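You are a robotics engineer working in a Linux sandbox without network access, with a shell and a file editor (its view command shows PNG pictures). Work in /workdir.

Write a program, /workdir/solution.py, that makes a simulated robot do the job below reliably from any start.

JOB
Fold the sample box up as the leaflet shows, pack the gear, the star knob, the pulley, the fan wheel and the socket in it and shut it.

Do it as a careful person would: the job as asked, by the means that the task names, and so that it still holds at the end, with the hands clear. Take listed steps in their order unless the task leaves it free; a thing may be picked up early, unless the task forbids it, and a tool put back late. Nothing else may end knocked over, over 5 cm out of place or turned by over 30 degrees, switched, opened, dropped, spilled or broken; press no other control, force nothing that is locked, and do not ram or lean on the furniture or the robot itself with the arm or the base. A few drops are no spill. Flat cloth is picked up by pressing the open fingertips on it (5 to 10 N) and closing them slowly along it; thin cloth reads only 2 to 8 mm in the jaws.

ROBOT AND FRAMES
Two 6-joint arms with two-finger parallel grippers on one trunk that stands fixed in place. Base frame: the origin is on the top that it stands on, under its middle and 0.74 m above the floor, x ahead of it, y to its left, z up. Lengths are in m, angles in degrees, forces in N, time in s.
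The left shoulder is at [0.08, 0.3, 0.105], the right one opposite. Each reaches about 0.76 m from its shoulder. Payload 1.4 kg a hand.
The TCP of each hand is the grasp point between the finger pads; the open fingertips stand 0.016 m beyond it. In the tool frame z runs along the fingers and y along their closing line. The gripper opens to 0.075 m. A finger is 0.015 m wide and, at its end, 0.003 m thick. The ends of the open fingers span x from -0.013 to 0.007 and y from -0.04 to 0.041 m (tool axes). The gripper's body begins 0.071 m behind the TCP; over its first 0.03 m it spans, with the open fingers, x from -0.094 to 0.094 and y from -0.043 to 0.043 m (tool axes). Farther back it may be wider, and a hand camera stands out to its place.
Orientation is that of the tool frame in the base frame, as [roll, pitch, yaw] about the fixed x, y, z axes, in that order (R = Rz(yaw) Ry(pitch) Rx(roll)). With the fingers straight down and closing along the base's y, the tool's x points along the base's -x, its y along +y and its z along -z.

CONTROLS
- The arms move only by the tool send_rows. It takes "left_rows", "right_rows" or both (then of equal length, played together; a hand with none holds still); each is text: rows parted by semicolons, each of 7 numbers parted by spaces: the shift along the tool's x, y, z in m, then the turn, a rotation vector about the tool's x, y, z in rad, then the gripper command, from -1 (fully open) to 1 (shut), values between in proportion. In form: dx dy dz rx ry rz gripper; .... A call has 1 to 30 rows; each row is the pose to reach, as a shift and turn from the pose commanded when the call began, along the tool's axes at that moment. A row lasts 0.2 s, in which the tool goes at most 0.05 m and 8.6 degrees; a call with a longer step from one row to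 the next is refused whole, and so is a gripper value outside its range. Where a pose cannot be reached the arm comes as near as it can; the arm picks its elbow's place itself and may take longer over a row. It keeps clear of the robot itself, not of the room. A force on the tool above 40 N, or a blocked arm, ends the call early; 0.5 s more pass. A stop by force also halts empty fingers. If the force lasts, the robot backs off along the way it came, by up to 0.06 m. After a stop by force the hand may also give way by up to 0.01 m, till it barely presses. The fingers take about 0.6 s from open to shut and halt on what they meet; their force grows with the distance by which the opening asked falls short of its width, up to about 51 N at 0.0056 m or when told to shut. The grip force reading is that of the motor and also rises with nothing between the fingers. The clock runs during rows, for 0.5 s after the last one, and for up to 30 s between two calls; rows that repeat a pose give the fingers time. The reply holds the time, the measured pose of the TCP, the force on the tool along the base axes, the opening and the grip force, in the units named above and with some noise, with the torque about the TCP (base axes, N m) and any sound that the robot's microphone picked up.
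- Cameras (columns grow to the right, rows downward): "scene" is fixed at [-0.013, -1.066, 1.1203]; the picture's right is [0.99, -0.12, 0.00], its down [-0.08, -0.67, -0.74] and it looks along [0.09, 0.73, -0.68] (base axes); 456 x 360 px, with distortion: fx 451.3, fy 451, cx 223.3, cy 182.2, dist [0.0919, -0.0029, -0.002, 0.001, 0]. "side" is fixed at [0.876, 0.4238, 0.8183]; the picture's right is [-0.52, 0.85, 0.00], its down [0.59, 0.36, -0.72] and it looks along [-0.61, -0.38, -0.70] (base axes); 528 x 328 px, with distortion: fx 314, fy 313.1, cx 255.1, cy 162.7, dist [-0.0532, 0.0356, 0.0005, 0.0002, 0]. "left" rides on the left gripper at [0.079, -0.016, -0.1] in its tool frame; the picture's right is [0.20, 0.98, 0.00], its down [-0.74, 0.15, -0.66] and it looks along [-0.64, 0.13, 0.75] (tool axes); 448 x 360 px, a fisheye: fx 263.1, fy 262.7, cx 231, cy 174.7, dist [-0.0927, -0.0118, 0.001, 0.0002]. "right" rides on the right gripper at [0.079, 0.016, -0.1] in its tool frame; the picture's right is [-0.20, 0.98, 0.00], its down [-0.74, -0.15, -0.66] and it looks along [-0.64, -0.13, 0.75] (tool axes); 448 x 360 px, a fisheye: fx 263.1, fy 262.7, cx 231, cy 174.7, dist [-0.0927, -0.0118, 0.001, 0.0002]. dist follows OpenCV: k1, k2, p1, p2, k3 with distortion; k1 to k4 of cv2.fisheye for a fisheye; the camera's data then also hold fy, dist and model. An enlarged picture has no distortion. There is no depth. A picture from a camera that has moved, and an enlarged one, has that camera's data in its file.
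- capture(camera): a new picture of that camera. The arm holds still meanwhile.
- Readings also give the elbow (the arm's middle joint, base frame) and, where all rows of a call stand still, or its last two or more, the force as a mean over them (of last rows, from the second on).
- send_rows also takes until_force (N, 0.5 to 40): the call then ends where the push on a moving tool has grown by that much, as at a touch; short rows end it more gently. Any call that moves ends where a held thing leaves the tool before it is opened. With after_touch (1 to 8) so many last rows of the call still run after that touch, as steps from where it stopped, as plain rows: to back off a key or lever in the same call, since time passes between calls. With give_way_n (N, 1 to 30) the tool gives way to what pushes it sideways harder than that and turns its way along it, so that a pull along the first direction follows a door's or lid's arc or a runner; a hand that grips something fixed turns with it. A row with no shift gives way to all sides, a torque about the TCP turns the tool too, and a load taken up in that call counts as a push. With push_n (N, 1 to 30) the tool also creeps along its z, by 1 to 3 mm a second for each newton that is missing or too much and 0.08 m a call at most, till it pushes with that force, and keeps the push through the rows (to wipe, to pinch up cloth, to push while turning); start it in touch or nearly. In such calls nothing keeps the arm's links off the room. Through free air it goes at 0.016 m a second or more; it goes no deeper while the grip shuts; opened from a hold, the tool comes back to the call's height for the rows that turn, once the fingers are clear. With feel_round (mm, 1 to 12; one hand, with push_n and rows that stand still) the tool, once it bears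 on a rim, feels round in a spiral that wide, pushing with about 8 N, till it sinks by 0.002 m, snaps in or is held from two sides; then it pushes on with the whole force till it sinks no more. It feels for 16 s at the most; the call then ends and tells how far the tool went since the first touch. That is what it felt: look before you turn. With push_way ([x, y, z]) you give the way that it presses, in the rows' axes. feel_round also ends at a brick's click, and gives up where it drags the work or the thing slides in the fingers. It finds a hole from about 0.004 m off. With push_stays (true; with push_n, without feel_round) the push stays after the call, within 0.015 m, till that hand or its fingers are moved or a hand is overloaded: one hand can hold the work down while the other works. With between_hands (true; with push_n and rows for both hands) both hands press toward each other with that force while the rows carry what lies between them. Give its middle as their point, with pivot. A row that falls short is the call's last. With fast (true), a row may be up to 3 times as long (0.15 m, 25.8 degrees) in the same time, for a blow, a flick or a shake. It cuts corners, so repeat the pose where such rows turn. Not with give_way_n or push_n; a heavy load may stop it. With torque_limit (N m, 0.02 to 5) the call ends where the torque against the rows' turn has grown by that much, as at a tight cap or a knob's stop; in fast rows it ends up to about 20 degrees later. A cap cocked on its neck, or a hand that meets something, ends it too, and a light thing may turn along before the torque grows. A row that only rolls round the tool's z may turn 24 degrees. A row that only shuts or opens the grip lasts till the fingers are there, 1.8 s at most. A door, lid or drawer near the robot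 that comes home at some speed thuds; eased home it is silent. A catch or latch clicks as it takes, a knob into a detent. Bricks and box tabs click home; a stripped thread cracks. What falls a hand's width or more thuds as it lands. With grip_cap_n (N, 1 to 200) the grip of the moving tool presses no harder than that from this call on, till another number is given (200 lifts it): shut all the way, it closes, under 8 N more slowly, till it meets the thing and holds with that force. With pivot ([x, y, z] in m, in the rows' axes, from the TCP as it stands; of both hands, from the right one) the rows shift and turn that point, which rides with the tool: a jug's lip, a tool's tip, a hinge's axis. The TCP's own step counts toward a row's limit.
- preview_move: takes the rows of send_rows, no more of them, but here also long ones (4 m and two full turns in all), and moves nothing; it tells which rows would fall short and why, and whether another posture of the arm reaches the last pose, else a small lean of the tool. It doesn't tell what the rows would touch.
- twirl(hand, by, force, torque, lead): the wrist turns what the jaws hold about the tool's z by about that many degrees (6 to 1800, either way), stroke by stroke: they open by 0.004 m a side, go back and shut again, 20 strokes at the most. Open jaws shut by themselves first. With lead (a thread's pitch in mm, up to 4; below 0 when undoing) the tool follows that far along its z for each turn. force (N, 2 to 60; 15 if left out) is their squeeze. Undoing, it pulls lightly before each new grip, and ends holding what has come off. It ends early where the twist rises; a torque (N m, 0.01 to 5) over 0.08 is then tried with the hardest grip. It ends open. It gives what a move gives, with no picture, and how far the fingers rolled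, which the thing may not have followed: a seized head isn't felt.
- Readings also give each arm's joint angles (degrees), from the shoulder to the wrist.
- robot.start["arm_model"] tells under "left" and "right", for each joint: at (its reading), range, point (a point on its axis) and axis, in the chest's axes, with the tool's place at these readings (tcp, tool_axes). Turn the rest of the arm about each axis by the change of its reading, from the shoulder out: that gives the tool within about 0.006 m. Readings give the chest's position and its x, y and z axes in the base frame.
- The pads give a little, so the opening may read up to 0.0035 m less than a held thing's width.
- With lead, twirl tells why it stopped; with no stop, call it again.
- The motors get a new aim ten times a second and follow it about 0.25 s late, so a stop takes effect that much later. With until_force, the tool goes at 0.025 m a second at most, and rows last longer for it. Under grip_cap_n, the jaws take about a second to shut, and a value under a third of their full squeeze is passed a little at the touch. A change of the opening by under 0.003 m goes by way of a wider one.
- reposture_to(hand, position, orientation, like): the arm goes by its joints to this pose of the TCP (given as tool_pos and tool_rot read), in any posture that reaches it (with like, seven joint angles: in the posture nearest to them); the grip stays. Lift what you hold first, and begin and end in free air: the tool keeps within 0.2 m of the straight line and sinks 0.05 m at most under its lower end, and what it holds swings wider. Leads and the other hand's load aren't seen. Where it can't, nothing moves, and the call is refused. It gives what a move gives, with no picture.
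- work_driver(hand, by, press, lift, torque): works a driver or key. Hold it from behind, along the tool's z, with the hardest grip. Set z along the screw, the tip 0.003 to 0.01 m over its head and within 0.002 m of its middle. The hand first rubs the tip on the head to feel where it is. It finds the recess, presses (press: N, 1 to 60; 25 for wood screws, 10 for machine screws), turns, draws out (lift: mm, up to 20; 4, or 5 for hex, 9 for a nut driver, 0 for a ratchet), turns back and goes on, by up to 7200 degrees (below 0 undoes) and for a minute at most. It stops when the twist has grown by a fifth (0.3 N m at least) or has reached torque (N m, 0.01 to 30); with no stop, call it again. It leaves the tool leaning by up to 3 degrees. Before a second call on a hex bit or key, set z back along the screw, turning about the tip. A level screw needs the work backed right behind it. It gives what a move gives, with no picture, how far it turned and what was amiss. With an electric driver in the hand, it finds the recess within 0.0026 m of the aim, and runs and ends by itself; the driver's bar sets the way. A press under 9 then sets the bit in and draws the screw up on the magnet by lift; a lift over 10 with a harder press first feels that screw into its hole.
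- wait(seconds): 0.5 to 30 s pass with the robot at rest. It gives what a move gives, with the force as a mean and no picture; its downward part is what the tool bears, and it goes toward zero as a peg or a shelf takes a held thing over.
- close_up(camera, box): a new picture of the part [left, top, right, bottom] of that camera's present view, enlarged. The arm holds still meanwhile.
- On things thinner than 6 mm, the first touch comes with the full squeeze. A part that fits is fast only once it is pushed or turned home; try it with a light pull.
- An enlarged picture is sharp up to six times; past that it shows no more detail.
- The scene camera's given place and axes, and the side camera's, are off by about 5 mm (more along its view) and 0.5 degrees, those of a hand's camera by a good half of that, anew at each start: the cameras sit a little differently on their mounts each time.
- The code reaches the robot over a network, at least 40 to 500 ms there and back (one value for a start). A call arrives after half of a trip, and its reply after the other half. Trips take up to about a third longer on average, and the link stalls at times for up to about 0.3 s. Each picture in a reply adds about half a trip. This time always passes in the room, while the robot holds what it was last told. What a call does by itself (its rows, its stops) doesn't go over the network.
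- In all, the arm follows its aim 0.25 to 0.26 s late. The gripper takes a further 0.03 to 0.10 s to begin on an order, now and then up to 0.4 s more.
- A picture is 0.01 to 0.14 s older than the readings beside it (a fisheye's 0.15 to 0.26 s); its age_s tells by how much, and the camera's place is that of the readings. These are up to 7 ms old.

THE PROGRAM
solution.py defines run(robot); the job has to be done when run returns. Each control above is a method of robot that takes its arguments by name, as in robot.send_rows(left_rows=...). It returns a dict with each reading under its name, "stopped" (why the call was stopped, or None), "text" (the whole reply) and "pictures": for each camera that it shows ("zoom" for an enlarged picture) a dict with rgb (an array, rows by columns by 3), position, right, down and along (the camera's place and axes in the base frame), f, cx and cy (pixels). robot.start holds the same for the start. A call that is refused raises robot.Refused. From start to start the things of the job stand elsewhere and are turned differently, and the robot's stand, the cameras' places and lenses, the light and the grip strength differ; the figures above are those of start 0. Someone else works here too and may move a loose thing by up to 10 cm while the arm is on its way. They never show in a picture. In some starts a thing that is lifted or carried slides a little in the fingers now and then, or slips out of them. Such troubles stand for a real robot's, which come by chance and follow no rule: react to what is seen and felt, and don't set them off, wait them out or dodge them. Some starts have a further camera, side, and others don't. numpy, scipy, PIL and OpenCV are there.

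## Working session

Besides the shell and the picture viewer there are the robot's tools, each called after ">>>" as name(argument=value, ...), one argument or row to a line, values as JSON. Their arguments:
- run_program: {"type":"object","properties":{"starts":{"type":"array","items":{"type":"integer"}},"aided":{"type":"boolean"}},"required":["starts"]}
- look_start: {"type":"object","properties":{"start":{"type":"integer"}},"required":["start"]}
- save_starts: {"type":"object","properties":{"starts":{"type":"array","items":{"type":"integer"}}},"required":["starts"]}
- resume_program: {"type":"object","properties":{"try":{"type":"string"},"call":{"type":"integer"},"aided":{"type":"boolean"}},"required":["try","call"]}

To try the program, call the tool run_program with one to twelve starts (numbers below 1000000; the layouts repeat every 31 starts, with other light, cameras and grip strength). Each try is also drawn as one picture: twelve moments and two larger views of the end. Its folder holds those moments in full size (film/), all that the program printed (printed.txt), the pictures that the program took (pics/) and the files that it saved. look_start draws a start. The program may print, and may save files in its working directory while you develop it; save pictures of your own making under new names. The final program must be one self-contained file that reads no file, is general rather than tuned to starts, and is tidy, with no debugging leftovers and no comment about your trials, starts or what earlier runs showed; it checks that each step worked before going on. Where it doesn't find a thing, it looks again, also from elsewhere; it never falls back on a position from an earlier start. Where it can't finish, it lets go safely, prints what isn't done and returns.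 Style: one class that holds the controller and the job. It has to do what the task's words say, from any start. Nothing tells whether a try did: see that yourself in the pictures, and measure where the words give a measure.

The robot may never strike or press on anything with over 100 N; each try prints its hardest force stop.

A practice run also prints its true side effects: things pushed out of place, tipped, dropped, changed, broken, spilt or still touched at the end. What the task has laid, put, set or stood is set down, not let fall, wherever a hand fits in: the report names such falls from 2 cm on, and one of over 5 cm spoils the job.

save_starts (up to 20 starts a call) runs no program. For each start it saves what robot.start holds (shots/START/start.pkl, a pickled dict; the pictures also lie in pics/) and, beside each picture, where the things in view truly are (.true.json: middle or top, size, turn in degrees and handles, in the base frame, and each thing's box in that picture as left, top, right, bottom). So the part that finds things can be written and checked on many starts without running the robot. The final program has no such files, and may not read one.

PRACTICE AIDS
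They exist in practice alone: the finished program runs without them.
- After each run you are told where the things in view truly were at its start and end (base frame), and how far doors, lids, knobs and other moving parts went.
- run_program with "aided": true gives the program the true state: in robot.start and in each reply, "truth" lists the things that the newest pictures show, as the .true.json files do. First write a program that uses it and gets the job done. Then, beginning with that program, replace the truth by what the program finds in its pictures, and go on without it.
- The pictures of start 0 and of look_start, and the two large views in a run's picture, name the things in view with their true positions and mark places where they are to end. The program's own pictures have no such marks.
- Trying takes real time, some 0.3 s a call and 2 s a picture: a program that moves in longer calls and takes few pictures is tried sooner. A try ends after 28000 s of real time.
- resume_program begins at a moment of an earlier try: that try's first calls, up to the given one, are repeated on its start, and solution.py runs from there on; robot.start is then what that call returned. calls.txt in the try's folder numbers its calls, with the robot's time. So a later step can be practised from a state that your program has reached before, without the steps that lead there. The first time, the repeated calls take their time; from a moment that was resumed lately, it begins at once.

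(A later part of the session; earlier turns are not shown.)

```bash
cd /workdir; cat src/a_geo.py src/b_see.py
```

```text
"""Fold a roll-end mailer box, pack five parts in it and shut it.

Lengths are in mm, angles in degrees (joint angles in rad), forces in N. A hand's pose is that of its
fingertips. The box frame lies under the middle of the box's floor, with y toward the lid and z up.
"""
from collections import namedtuple
from copy import copy
from itertools import product

import cv2
import numpy as np
from scipy.ndimage import gaussian_filter, map_coordinates, maximum_filter
from scipy.optimize import least_squares
from scipy.spatial.distance import cdist

X, Y, Z = np.eye(3)


# ---------------------------------------------------------------- poses

def unit(v):
    v = np.asarray(v, float)
    return v / np.linalg.norm(v, axis=-1, keepdims=True)


def cross(a, b):
    return np.array([a[1] * b[2] - a[2] * b[1], a[2] * b[0] - a[0] * b[2], a[0] * b[1] - a[1] * b[0]], float)


def sin(degrees):
    return np.sin(np.radians(degrees))


def cos(degrees):
    return np.cos(np.radians(degrees))


def heading(degrees):
    return np.array([cos(degrees), sin(degrees), 0.0])


def bearing(v):
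    return np.degrees(np.arctan2(v[1], v[0]))


def leaning(toward, lean):
    """The direction that leans from straight down toward a bearing."""
    return heading(toward) * sin(lean) - Z * cos(lean)


def spin(axis, radians):
    """Rotation matrices about coordinate axis 0, 1 or 2."""
    i, j = (axis + 1) % 3, (axis + 2) % 3
    R = np.zeros(np.shape(radians) + (3, 3))
    R[..., axis, axis] = 1
    R[..., i, i] = R[..., j, j] = np.cos(radians)
    R[..., j, i] = np.sin(radians)
    R[..., i, j] = -R[..., j, i]
    return R


def from_rotvec(v):
    return cv2.Rodrigues(np.array(v, float))[0]


def to_rotvec(R):
    return cv2.Rodrigues(np.array(R, float))[0].ravel()


def pose(R=np.eye(3), p=(0, 0, 0)):
    T = np.zeros(np.shape(R)[:-2] + (4, 4))
    T[..., :3, :3], T[..., :3, 3], T[..., 3, 3] = R, p, 1
    return T


def flat_pose(x, y, yaw):
    return pose(spin(2, np.radians(yaw)), (x, y, 0))


def nudge(v):
    """The pose made of a shift and a rotation vector."""
    return pose(from_rotvec(v[3:]), v[:3])


def tool(p, z=-Z, x=X):
    """A hand's pose: fingertips at p, fingers along z, the camera's side toward x."""
    z = unit(z)
    x = unit(x - z * (x @ z))
    return pose(np.array([x, cross(z, x), z]).T, p)


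def ray(angle):
    """A direction in the box's long section: 0 is toward its front, 90 is up."""
    return Z * sin(angle) - Y * cos(angle)


def shifted(T, d):
    return pose(T[:3, :3], T[:3, 3] + d)


def apply(T, points):
    return np.asarray(points, float) @ T[:3, :3].T + T[:3, 3]


def blend(A, B, t):
    return pose(A[:3, :3] @ from_rotvec(t * to_rotvec(A[:3, :3].T @ B[:3, :3])), A[:3, 3] + t * (B[:3, 3] - A[:3, 3]))


def apart(A, B):
    """Distance and angle between two poses."""
    return np.linalg.norm(A[:3, 3] - B[:3, 3]), np.degrees(np.linalg.norm(to_rotvec(A[:3, :3].T @ B[:3, :3])))


inv = np.linalg.inv


# ---------------------------------------------------------------- the arms

HANDS = ('left', 'right')
OTHER = {'left': 'right', 'right': 'left'}
SIGN = {'left': 1, 'right': -1}
FOOT = {hand: np.array([60.0, 300.0 * sign, 0.0]) for hand, sign in SIGN.items()}
LIMITS = np.radians([[-148, 173], [-38, 118], [26, 175], [-88, 88], [2, 178], [-118, 118]])
STIFFNESS = np.array([100, 270, 270, 20, 20, 15]) * 1000.0
SHOULDER = np.array([20, 0, 105.2])
UPPER_ARM, FOREARM, BEND, WRIST_LINK = 264.0, np.hypot(245, 60), np.arctan2(60, 245), 74.0
WRIST = np.array([-44.1, 0, -182.3])
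FLIP = np.diag([-1.0, 1, -1])
TIP_TO_TCP = pose(p=(0, 0, -16))
OPEN = 75.0


def ball_row(link, first, last, count):
    return [(link, *ball) for ball in np.linspace(first, last, count)]


# Balls (link, x, y, z, radius) that cover upper arm, forearm, wrist and hand, without the fingers.
BALLS = np.array(
    ball_row(0, (0, 0, 0, 45), (264, 0, 0, 45), 2) + ball_row(0, (50, 0, 0, 33), (215, 0, 0, 33), 5)
    + ball_row(1, (50, 0, 60, 44), (245, 0, 60, 46), 2) + ball_row(1, (90, 0, 60, 36), (210, 0, 60, 36), 4)
    + [(2, 0, 0, 0, 42), (2, 42, 0, 0, 38), (2, 70, 0, 0, 41), (2, 42, 0, 42, 30)]
    + ball_row(3, (-44, 0, -150, 33), (-44, 0, -105, 33), 3) + [(3, -85, 0, -105, 20)]
    + [(3, x, y, -85, 18) for x in (-82, -56, -30, -6) for y in (-32, 0, 32)]
    + ball_row(3, (5, 0, -122, 9), (60, 0, -122, 9), 5) + [(3, 82, 0, -120, 22)])
RADII = BALLS[:, 4]
POST = np.array([(42 if z < 110 else 28) * heading(a) + z * Z for a in range(-90, 91, 60) for z in range(10, 300, 32)])
FIXED_BALLS = np.array([(0, 0, z, 45 if z < 50 else 22) for z in range(10, 800, 22)]
                       + [(*FOOT[hand][:2], z, 48) for hand in HANDS for z in (25, 65)])
FINGER_BALLS = np.array([(0, 1, -5, 8), (-5, 2, -16, 13), (-13, 4, -31, 20), (-20, 8, -52, 26), (-55, 12, -66, 22)])
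FINGER_CORNERS = np.array([(x, y * side, z) for x, y, z in ((6, 2, 0), (-6, 2, 0), (7, 6.5, -30), (-34, 3, -30)) for side in (1, -1)])


def link_poses(hand, q):
    """Poses of upper arm, forearm, wrist and fingertips for joint angles q (..., 6)."""
    q1, q2, q3, q4, q5, q6 = np.moveaxis(q, -1, 0)
    swing = spin(2, -SIGN[hand] * q1)

    def along(pitch, length):
        return (swing @ spin(1, pitch))[..., 2] * length

    shoulder = FOOT[hand] + swing @ SHOULDER
    elbow = shoulder + along(q2, UPPER_ARM)
    wrist = elbow + along(q2 + q3 - BEND, FOREARM) + along(q2 + q3 + q4, WRIST_LINK)
    pitched = swing @ spin(1, q2 + q3 + q4 - np.pi)
    R = pitched @ spin(0, SIGN[hand] * (q5 - np.pi / 2)) @ spin(2, SIGN[hand] * q6) @ FLIP
    return np.stack([pose(swing @ spin(1, q2 - np.pi / 2), shoulder), pose(swing @ spin(1, q2 + q3 - np.pi / 2), elbow),
                     pose(pitched, wrist), pose(R, wrist - R @ WRIST)], -3)


def forward(hand, q):
    return link_poses(hand, q)[..., 3, :, :]


def inverse(hand, T):
    """Joint angles for fingertip poses T (..., 4, 4); out of reach, the elbow is straighter than its limit."""
    x, y, z = np.moveaxis(T[..., :3, :3] @ WRIST + T[..., :3, 3] - FOOT[hand], -1, 0)
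    swing = np.arctan2(y, x)
    M = spin(2, -swing) @ T[..., :3, :3] @ FLIP
    pitch = (np.arctan2(M[..., 0, 2], M[..., 2, 2]) + 1.4 * np.pi) % (2 * np.pi) - 0.4 * np.pi
    out = np.hypot(x, y) - WRIST_LINK * np.sin(pitch) - SHOULDER[0]
    up = z - WRIST_LINK * np.cos(pitch) - SHOULDER[2]
    stretch = (out ** 2 + up ** 2 - UPPER_ARM ** 2 - FOREARM ** 2) / (2 * UPPER_ARM * FOREARM)
    elbow = np.arccos(np.clip(stretch, -1, 1))
    q2 = np.arctan2(out, up) - np.arctan2(FOREARM * np.sin(elbow), UPPER_ARM + FOREARM * np.cos(elbow))
    q3 = elbow + BEND
    return np.stack([-SIGN[hand] * swing, q2, q3, pitch - q2 - q3,
                     np.pi / 2 - SIGN[hand] * np.arcsin(np.clip(M[..., 1, 2], -1, 1)),
                     SIGN[hand] * np.arctan2(M[..., 1, 0], M[..., 1, 1])], -1)


def joint_room(q):
    return np.minimum(q - LIMITS[:, 0], LIMITS[:, 1] - q).min(-1)


def give(hand, q, force):
    """How far the soft joints give when the fingertips exert this force."""
    tips = forward(hand, q + np.vstack([np.zeros(6), 1e-4 * np.eye(6)]))[:, :3, 3]
    return (tips[1:] - tips[0]) @ force / 1e-4 / STIFFNESS


def ball_centres(hand, q):
    links = link_poses(hand, q)[..., BALLS[:, 0].astype(int), :3, :]
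    return (links[..., :3] @ BALLS[:, 1:4, None])[..., 0] + links[..., 3]


def ball_gap(many, others):
    """Least gap between each set of balls in many (..., balls, 3) and all the sets in others."""
    others = others.reshape(-1, 3)
    gaps = cdist(many.reshape(-1, 3), others) - np.tile(RADII, len(others) // len(RADII))
    return (gaps.min(1).reshape(many.shape[:-1]) - RADII).min(-1)


def own_gap(balls):
    """Least gap between an arm's hand and its upper arm, for each set of balls."""
    hand, upper = BALLS[:, 0] == 3, BALLS[:, 0] == 0
    distance = np.linalg.norm(balls[:, hand, None] - balls[:, None, upper], axis=-1)
    return (distance - RADII[hand, None] - RADII[upper]).min((1, 2))


def hand_gap(T, width, points):
    """Least gap between the points and the fingers and palm, for each pose in T (n, 4, 4)."""
    x, y, z = np.moveaxis((points - T[:, None, :3, 3]) @ T[:, :3, :3], -1, 0)
    half = np.reshape(width, (-1, 1)) / 2
    y = np.abs(y) - half
    finger = [z, -z - 75, x - 7, (-x - np.interp(-z, [0, 50, 68], [7, 55, 97])) * 0.74,
              y - np.interp(-z, [0, 28, 50, 72], [2.5, 6.5, 17, 27]), -y - 9 * (half < 2)]
    palm = [z + 70, -z - 112, x - 9, -x - 100, y - np.maximum(30, 47 - half)]
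    return np.minimum(np.max(finger, 0), np.max(palm, 0)).min(-1)


# ---------------------------------------------------------------- the box

CARD = 3.0
Panel = namedtuple('Panel', 'parent hinge out outline')


def panel(parent, hinge, out, outline, side=0):
    """A panel in the flat blank. With side -1 or 1 it is a left or right one, else outline is its right half."""
    if not side:
        outline = outline + [(-x, y) for x, y in outline[::-1]]
    mirror = np.array([side or 1, 1, 1])
    outline = np.array([(x, y, CARD / 2) for x, y in outline])[::side or 1]
    return Panel(parent, mirror * (*hinge, CARD / 2), mirror * (*out, 0.0), mirror * outline)


PANELS = {
    'floor': panel(None, (0, 76.5), (0, -1), [(86.5, -76.5), (86.5, 76.5)]),
    'front wall': panel('floor', (0, -76.5), (0, -1), [(86.5, -121.7), (86.5, -76.5)]),
    'wall top': panel('front wall', (0, -121.7), (0, -1), [(83.5, -128.4), (83.5, -121.7)]),
    'inner wall': panel('wall top', (0, -128.4), (0, -1),
                        [(33, -170.5), (34, -173.5), (65, -173.5), (66, -170.5), (81.5, -170.5), (83.5, -128.4)]),
    'back wall': panel('floor', (0, 76.5), (0, 1), [(86.5, 76.5), (86.5, 121.6)]),
    'lid': panel('back wall', (0, 121.6), (0, 1), [(82, 121.6), (82, 264.5)]),
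    'lid flap': panel('lid', (0, 264.5), (0, 1), [(78, 264.5), (65, 300.5)]),
}
for _name, _side in (('left', -1), ('right', 1)):
    PANELS[f'{_name} side'] = panel(
        'floor', (86.5, 0), (1, 0), [(86.5, -73.2), (132, -73.2), (132, 73.2), (86.5, 73.2)], _side)
    PANELS[f'{_name} front ear'] = panel(
        f'{_name} side', (110, -73.2), (0, -1),
        [(89.5, -73.2), (90, -131), (120, -131), (130.5, -112.5), (130.5, -73.2)], _side)
    PANELS[f'{_name} back ear'] = panel(
        f'{_name} side', (110, 73.2), (0, 1),
        [(130.5, 73.2), (130, 106.5), (119.5, 124.7), (89.5, 124.7), (89.5, 73.2)], _side)
    PANELS[f'{_name} lid wing'] = panel(
        'lid', (82, 204), (1, 0),
        [(82, 127), (92, 129.5), (101, 137), (110, 149.5), (118.5, 166.5), (118.5, 242), (82, 256.5)], _side)


TRAY = ['left side', 'right side', 'left front ear', 'right front ear', 'front wall', 'wall top', 'inner wall']
LIFTED = 12

# Where each part goes in the box.
SPOTS = {'gear': (-46, 33), 'star knob': (46, 33), 'pulley': (-46, -29), 'fan wheel': (46, -29), 'socket': (0, 2)}
PART_HEIGHT, BOARD_HEIGHT = 18.0, 8.0


def panel_poses(folds):
    """How each panel has moved from its place in the flat blank. The floor's angle is its tilt about its rear edge."""
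    poses = {}
    for name, p in PANELS.items():
        R = from_rotvec(cross(p.out, Z) * np.radians(folds[name]))
        poses[name] = poses.get(p.parent, np.eye(4)) @ pose(R, p.hinge - R @ p.hinge)
    return poses


def reach_of(name):
    """How far a panel extends from its crease."""
    p = PANELS[name]
    return ((p.outline - p.hinge) @ p.out).max()


def family(name):
    """A panel and all that hang on it."""
    return [name] + [n for child, p in PANELS.items() if p.parent == name for n in family(child)]


def dots_on(outline):
    """Points all over a panel."""
    rim = [np.linspace(a, b, int(np.linalg.norm(b - a) / 9) + 1, endpoint=False)
           for a, b in zip(outline, np.roll(outline, -1, 0))]
    (x0, y0, _), (x1, y1, _) = outline.min(0), outline.max(0)
    inside = [(x, y, CARD / 2) for x, y in product(np.arange(x0, x1, 16), np.arange(y0, y1, 16))
              if cv2.pointPolygonTest(outline[:, :2].astype(np.float32), (x, y), True) > 5]
    return np.vstack(rim + inside)


DOTS = {name: dots_on(p.outline) for name, p in PANELS.items()}


def crease_moment(name, angle):
    """The moment (N mm) with which a crease resists being folded this far for the first time."""
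    stiffness = 68 if name.endswith('ear') else 210 if name.endswith('wing') else 130 if name.endswith('flap') else 250
    return stiffness * np.radians(0.4 * angle + 7)


def sprung_back(angle):
    """Where a panel comes to rest after it was folded this far."""
    return 0.62 * (angle - 12)


# ---------------------------------------------------------------- seeing

View = namedtuple('View', 'picture pose colour card shade range')
Part = namedtuple('Part', 'place yaw')
Edges = namedtuple('Edges', 'points across owner outer')

NAMES = list(PANELS)
PLAN_CORNER = np.array([-140, -180])


def blank_plan():
    """The flat blank, a pixel a millimetre, with each panel's number."""
    plan = np.full((490, 280), 255, np.uint8)
    for number, p in enumerate(PANELS.values()):
        cv2.fillPoly(plan, [np.int32(np.round(p.outline[:, :2] - PLAN_CORNER))], number)
    return plan


def blank_rims():
    """Points along the panels' edges in the flat blank: rows of place, outward direction and panel number."""
    rows = []
    for number, p in enumerate(PANELS.values()):
        for a, b in zip(p.outline, np.roll(p.outline, -1, 0)):
            count = int(np.linalg.norm(b - a) / 6)
            rows += [(*(a + (b - a) * (k + 0.5) / count), *cross(unit(b - a), Z), number) for k in range(count)]
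    return np.array(rows)


PLAN, RIMS = blank_plan(), blank_rims()
SWINGS = np.array([[other in family(name) and not (name == 'floor' and other in family('back wall')) for name in NAMES]
                   for other in NAMES])


def camera_pose(picture):
    axes = np.array([picture[axis] for axis in ('right', 'down', 'along')], float).T
    return pose(from_rotvec(to_rotvec(axes)), np.multiply(picture['position'], 1000))


def grey_of(rgb):
    """The logarithmic colour cast of a picture that is mostly grey."""
    logs = np.log(cv2.GaussianBlur(np.float32(rgb), (0, 0), 1) + 4).reshape(-1, 3)
    cast = logs - logs.mean(1, keepdims=True)
    return np.median(cast[(logs[:, 1] > np.median(logs[:, 1])) & (np.abs(cast[:, 0] - cast[:, 2]) < 0.4)], 0)


def ramp(values, low, high):
    return np.clip((values - low) / (high - low), 0, 1)


def make_view(picture, camera, grey, robot_balls):
    """A picture with its colours, its card-coloured parts and, for each pixel, how far one can see past the robot."""
    colour = np.log(cv2.GaussianBlur(np.float32(picture['rgb']), (0, 0), 0.8) + 4) - np.float32(grey)
    warmth, redness = colour[..., 0] - colour[..., 2], colour[..., 0] - colour[..., 1]
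    card = ramp(warmth, 0.13, 0.40) * ramp(redness - 0.6 * warmth, 0.12, 0.02) * ramp(redness, -0.05, 0.03)
    view = View(picture, camera, colour, card, colour[..., :2].mean(-1), np.zeros_like(card))
    view.range[4:-4, 4:-4] = np.inf
    rows, columns = np.indices(card.shape)
    view.range[np.hypot(columns - picture['cx'], rows - picture['cy']) > 0.9 * picture['f']] = 0
    distance = np.linalg.norm(robot_balls[:, :3] - camera[:3, 3], axis=1)
    for (u, v), far, radius in zip(pixels(view, robot_balls[:, :3]), distance, robot_balls[:, 3]):
        size = 1.08 * picture['f'] * radius / far
        if far > radius + 30:
            part = np.s_[max(0, int(v - size)):max(0, int(v + size) + 1), max(0, int(u - size)):max(0, int(u + size) + 1)]
            covered = np.hypot(columns[part] - u, rows[part] - v) < size
            view.range[part][covered] = np.minimum(view.range[part][covered], far - radius / 2)
    return view


def pixels(view, points):
    """Where points of the base frame show in a view."""
    lens = view.picture
    x, y, z = np.moveaxis(apply(inv(view.pose), points), -1, 0)
    k = lens.get('dist', np.zeros(5))
    if lens.get('model') == 'fisheye':
        radius = np.hypot(x, y) + 1e-9
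        angle = np.arctan2(radius, z)
        scale = angle * np.polyval([*k[::-1], 1], np.minimum(angle, 1.1) ** 2) / radius
        x, y = x * scale, y * scale
    else:
        x, y = x / np.maximum(z, 1), y / np.maximum(z, 1)
        square = np.minimum(x * x + y * y, 1.2)
        scale = np.polyval([k[4], k[1], k[0], 1], square) + 2 * (k[2] * y + k[3] * x)
        x, y = x * scale + k[3] * square, y * scale + k[2] * square
    return np.stack([lens['cx'] + lens['f'] * x, lens['cy'] + lens.get('fy', lens['f']) * y], -1)


def lookup(image, uv):
    """The image's values at pixel positions; NaN outside it."""
    return map_coordinates(image, [uv[..., 1], uv[..., 0]], order=1, cval=np.nan)


def in_sight(view, points):
    """Which points lie in the picture and are not hidden by the robot."""
    uv = pixels(view, points)
    return np.linalg.norm(points - view.pose[:3, 3], axis=-1) < map_coordinates(view.range, [uv[..., 1], uv[..., 0]], order=0)


def ground_grid(middle, radius, spacing, height=0.0):
    """A square of points on a level plane; the first index runs along x."""
    span = np.arange(-radius, radius, spacing)
    return np.stack(np.meshgrid(middle[0] + span, middle[1] + span, [height], indexing='ij'), -1)[:, :, 0]


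def seen(view, image, points):
    """An image's values at points of the base frame; NaN where they are out of sight."""
    return np.where(in_sight(view, points), lookup(image, pixels(view, points)), np.nan)


def card_depth(poses, eye, points):
    """How far behind each point its line of sight first meets the card; infinite if it doesn't."""
    eyes = np.einsum('kji,kj->ki', poses[:, :3, :3], eye - poses[:, :3, 3])[:, None]
    rays = unit(points - eye) @ poses[:, :3, :3]
    length = (CARD / 2 - eyes[..., 2]) / (rays[..., 2] + 1e-9)
    spots = eyes[..., :2] + length[..., None] * rays[..., :2] - PLAN_CORNER
    column, row = np.moveaxis(np.clip(spots + 0.5, 0, np.array(PLAN.shape[::-1]) - 1).astype(int), -1, 0)
    hit = (PLAN[row, column] == np.arange(len(poses))[:, None]) & (length > 0)
    return np.where(hit, length, np.inf).min(0) - np.linalg.norm(points - eye, axis=1)


def placed(box, folds):
    """All panels' poses in the base frame."""
    return box @ np.array(list(panel_poses(folds).values()))


def visible_edges(view, poses, names=NAMES):
    """The card's edges that a view should show: outer ones against the background, the others against card behind."""
    rims = RIMS[np.isin(RIMS[:, 6], [NAMES.index(name) for name in names])]
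    owner, eye = rims[:, 6].astype(int), view.pose[:3, 3]
    R = poses[owner, :3, :3]
    points, outward = (R @ rims[:, :3, None])[..., 0] + poses[owner, :3, 3], (R @ rims[:, 3:6, None])[..., 0]
    across = np.cross(unit(points - eye), np.cross(R[..., 2], outward))
    endwise = np.linalg.norm(across, axis=1) < 0.3
    across = unit(across) * np.where((across * outward).sum(1) < 0, -1, 1)[:, None]
    points = points + across * CARD / 2 * np.abs((across * R[..., 2]).sum(1, keepdims=True))
    behind = card_depth(poses, eye, points + 4 * across)
    keep = ~endwise & (behind > 9) & (card_depth(poses, eye, points - 2 * across) > -7) & in_sight(view, points)
    return Edges(points[keep], across[keep], owner[keep], np.isinf(behind[keep]))


def find_edges(view, edges, reach):
    """How far from where it is expected each edge shows, within reach, and how clearly (0 to 1)."""
    uv = pixels(view, edges.points)
    step = pixels(view, edges.points + edges.across) - uv
    spacing = max(0.5, 0.5 / np.median(np.linalg.norm(step, axis=1))) if len(uv) else 1
    offsets = np.arange(-int(reach / spacing) - 5, int(reach / spacing) + 6) * spacing
    line = uv[:, None] + offsets[:, None] * step[:, None]
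    card, shade = lookup(view.card, line), lookup(view.shade, line)
    inner = np.abs(shade[:, :-6] - shade[:, 6:]) / 0.5 * np.minimum(card[:, :-6], card[:, 6:])
    contrast = np.nan_to_num(np.where(edges.outer[:, None], card[:, :-6] - card[:, 6:], inner))
    contrast = (contrast[:, :-2] + 2 * contrast[:, 1:-1] + contrast[:, 2:]) / 4
    offsets = offsets[4:-4]
    peak = 1 + (np.minimum(contrast, 0.8 + contrast / 5) * (1 - 0.3 * np.abs(offsets) / offsets[-1]))[:, 1:-1].argmax(1)
    before, at, after = (contrast[np.arange(len(peak)), peak + k] for k in (-1, 0, 1))
    between = np.clip((after - before) / 2 / np.maximum(2 * at - before - after, 1e-3), -1, 1)
    return offsets[peak] + between * spacing, ramp(at, 0.15, 0.55)


def robust_step(jacobian, misses, weights, prior, pull, scale):
    """A least-squares step that heeds outliers little, and its information matrix."""
    step = np.zeros(len(prior))
    for _ in range(4):
        trust = weights / (1 + ((misses - jacobian @ step) / scale) ** 2) ** 2
        information = jacobian.T @ (jacobian * trust[:, None])
        step = np.linalg.solve(information + np.diag(prior ** -2.0), jacobian.T @ (trust * misses) + pull / prior ** 2)
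    return step, information


def fit_camera(view, blank):
    """The pose in space at which the flat blank fits a view, how sure that is, and how many edge points fit."""
    for reach in (16, 12, 9, 6, 4, 3, 3):
        edges = visible_edges(view, placed(blank, dict.fromkeys(PANELS, 0.0)))
        misses, clear = find_edges(view, edges, reach)
        points, across = apply(inv(blank), edges.points), edges.across @ blank[:3, :3]
        step, information = robust_step(np.c_[across, np.cross(points, across)], misses, clear * edges.outer,
                                        np.repeat([30, 0.15], 3) / reach, np.zeros(6), max(0.8, reach / 3))
        blank = blank @ nudge(step)
    return blank, information, (clear * edges.outer * (np.abs(misses) < 1.5)).sum()


def fit_box(views, box, folds, slack, reaches=(9, 6, 4, 3)):
    """The box's pose and folds that fit the views, each fold within about its slack, and the share of outline that fits."""
    folds, moved_by = dict(folds), np.zeros(3 + len(NAMES))
    prior = np.array([15, 15, 6] + [slack[name] for name in NAMES])
    for reach in reaches:
        poses = placed(box, folds)
        found = [(edges := visible_edges(view, poses)) + find_edges(view, edges, reach) for view in views]
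        points, across, owner, outer, misses, clear = (np.concatenate(column) for column in zip(*found))
        hinges = np.array([apply(T, p.hinge) for T, p in zip(poses, PANELS.values())])
        axes = np.array([T[:3, :3] @ cross(p.out, Z) for T, p in zip(poses, PANELS.values())])
        swings = (np.cross(points[:, None] - hinges, across[:, None]) * axes).sum(-1) * SWINGS[owner]
        turns = np.radians(np.c_[np.cross(points - box[:3, 3], across)[:, 2], swings])
        step, _ = robust_step(np.c_[across[:, :2], turns], misses, clear * np.where(outer, 0.5, 0.15), prior, -moved_by,
                              max(1.2, reach / 2.5))
        moved_by += step
        box = flat_pose(*(box[:2, 3] + step[:2]), bearing(box[:, 0]) + step[2])
        folds = {name: angle + change for (name, angle), change in zip(folds.items(), step[3:])}
        folds['back wall'] += step[3]
    return box, folds, (clear * (np.abs(misses) < 2.2))[outer].sum() / (outer.sum() + 10)


def evidence(views, box, folds, names):
    """How well the views bear out these panels' places: above 0 speaks for them."""
    poses, total = placed(box, folds), 0
    dots = np.vstack([apply(poses[NAMES.index(name)], DOTS[name][::2]) for name in names])
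    for view in views:
        edges = visible_edges(view, poses, names)
        total += ((find_edges(view, edges, 1.5)[1] - 0.35) * np.where(edges.outer, 1, 0.6)).sum()
        total -= np.nansum(1 - seen(view, view.card, dots)) / 2
    return total


def likely_poses(views, folds, middle, radius, yaws):
    """Poses around a middle at which the box would cover the most card in the views, best first."""
    poses = panel_poses(folds)
    dots = np.vstack([apply(poses[name], DOTS[name][::6]) for name in PANELS])
    grid, count, scores = ground_grid(middle, radius + 400, 4), int(radius / 2), 0
    for view in views:
        ground = np.nan_to_num(seen(view, view.card, grid) - 0.5)
        eye, sums = view.pose[:3, 3], []
        for yaw in yaws:
            points = apply(flat_pose(*middle[:2], yaw), dots)
            shadows = eye + (points - eye) * eye[2] / (eye[2] - points[:, 2:])
            cells = np.clip((shadows[:, :2] - middle[:2] + 402) / 4, 0, len(grid) - count).astype(int)
            sums.append(sum(ground[i:i + count, j:j + count] for i, j in cells))
        scores = scores + np.array(sums)
    peaks = np.argwhere(scores == maximum_filter(scores, (3, 7, 7)))
    return [flat_pose(middle[0] - radius + 4 * i, middle[1] - radius + 4 * j, yaws[k])
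            for k, i, j in sorted(peaks, key=lambda peak: -scores[tuple(peak)])[:4]]


def find_table_edge(views, box):
    """The outward direction of the table's edge in front of the box, and its distance from the robot."""
    bearings, distances = bearing(-box[:, 1]) + np.arange(-50, 51), np.arange(80, 400, 2.0)
    grid = ground_grid(box[:3, 3], 450, 2)
    shades = [np.where(np.abs(seen(view, view.colour[..., 0] - view.colour[..., 2], grid)) < 0.22,
                       seen(view, view.shade, grid), np.nan) for view in views]
    scores = np.zeros((len(bearings), len(distances)))
    for row, angle in zip(scores, bearings):
        lines = distances[:, None, None] * heading(angle) + np.arange(-350, 350, 5)[:, None] * heading(angle + 90)
        i, j = np.moveaxis(np.clip(lines[..., :2] / 2 + 225.5, 0, 449).astype(int), -1, 0)
        for shade in shades:
            cut = shade[i, j]
            row[2:-2] += np.clip(np.nan_to_num(cut[:-4] - cut[4:]), -0.1, 0.25).sum(1)
    i, j = np.unravel_index(gaussian_filter(scores, (0.5, 1)).argmax(), scores.shape)
    return heading(bearings[i]), distances[j] + heading(bearings[i]) @ box[:3, 3]


def find_board(views):
    """The corners of the green board, or None."""
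    grid = ground_grid((330, 100), 600, 3, BOARD_HEIGHT)
    greens = [seen(view, np.float32(view.colour[..., 1] - view.colour[..., ::2].max(-1) > 0.06)
                   * (view.colour[..., 1] - view.colour[..., 0] > 0.22), grid) for view in views]
    green = cv2.morphologyEx(np.uint8(mean_of(greens) > 0.5), cv2.MORPH_OPEN, np.ones((3, 3)))
    count, labels, stats, _ = cv2.connectedComponentsWithStats(cv2.dilate(green, np.ones((9, 9))))
    if count < 2 or stats[1:, 4].max() < 1500:
        return None
    points = grid[(labels == 1 + stats[1:, 4].argmax()) & (green > 0)]
    return cv2.boxPoints(cv2.minAreaRect(np.float32(points[:, :2])))


def mean_of(images):
    """The mean of the images where they have values; 0 where none has."""
    return np.nansum(images, 0) / np.maximum(1, np.isfinite(images).sum(0))


def likeness(view, name):
    """An image that is higher by about 1 on a part than around it."""
    red, green, blue = np.moveaxis(view.colour, -1, 0)
    tint = np.ptp(view.colour, axis=-1)
    if name == 'gear':
        return 1.4 * view.shade - tint
    if name == 'star knob':
        return -0.7 * view.shade - 1.5 * tint
    if name == 'pulley':
        return ramp(red - green, 0.33, 0.45) * ramp(green - blue, 0.2, 0.3)
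    if name == 'socket':
        return ramp(red - green, 0.4, 0.75) * ramp(green - blue, 0.35, 0.2)
    return ramp(blue - green, 0.15, 0.35)


def find_part(views, name, middle, radius, spacing):
    """The likeliest place of a part near a middle (at its height), the bearing of its length, and how clearly it shows."""
    grid = ground_grid(middle, radius + 40, spacing, middle[2] + PART_HEIGHT * (0.4 if name in ('gear', 'star knob') else 0.5))
    images, scores = [seen(view, likeness(view, name), grid) for view in views], []

    def patch_mean(image, size):
        disc = cv2.getStructuringElement(cv2.MORPH_ELLIPSE, (2 * round(size / spacing) + 1,) * 2).astype(np.float32)
        total, count = (cv2.filter2D(np.float32(part), -1, disc, borderType=cv2.BORDER_CONSTANT)
                        for part in (np.nan_to_num(image), np.isfinite(image)))
        return np.where(count > 0.8 * disc.sum(), total / np.maximum(count, 1), np.nan)

    for image in images:
        ring = [np.roll(patch_mean(image, 5), np.int32(np.round(30 / spacing * heading(a)[:2])), (0, 1)) for a in range(0, 360, 45)]
        ring = np.sort(np.nan_to_num(ring, nan=-np.inf), 0)
        scores.append(np.where(np.isfinite(ring[2]), patch_mean(image, 19) - ring[-2], np.nan))
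    score = mean_of(scores) * (np.hypot(*np.moveaxis(grid - middle, -1, 0)[:2]) < radius)
    top = grid[np.unravel_index(score.argmax(), score.shape)]
    near = np.linalg.norm(grid - top, axis=-1) < 29
    image = mean_of(images)[near]
    weights = ramp(image, *np.percentile(image, (25, 75)) + (0, 1e-6)) > 0.5
    points = grid[near][weights | ~weights.any()][:, :2]
    return Part(np.r_[points.mean(0), middle[2]], bearing(np.linalg.eigh(np.cov(points.T))[1][:, 1])), score.max()
```

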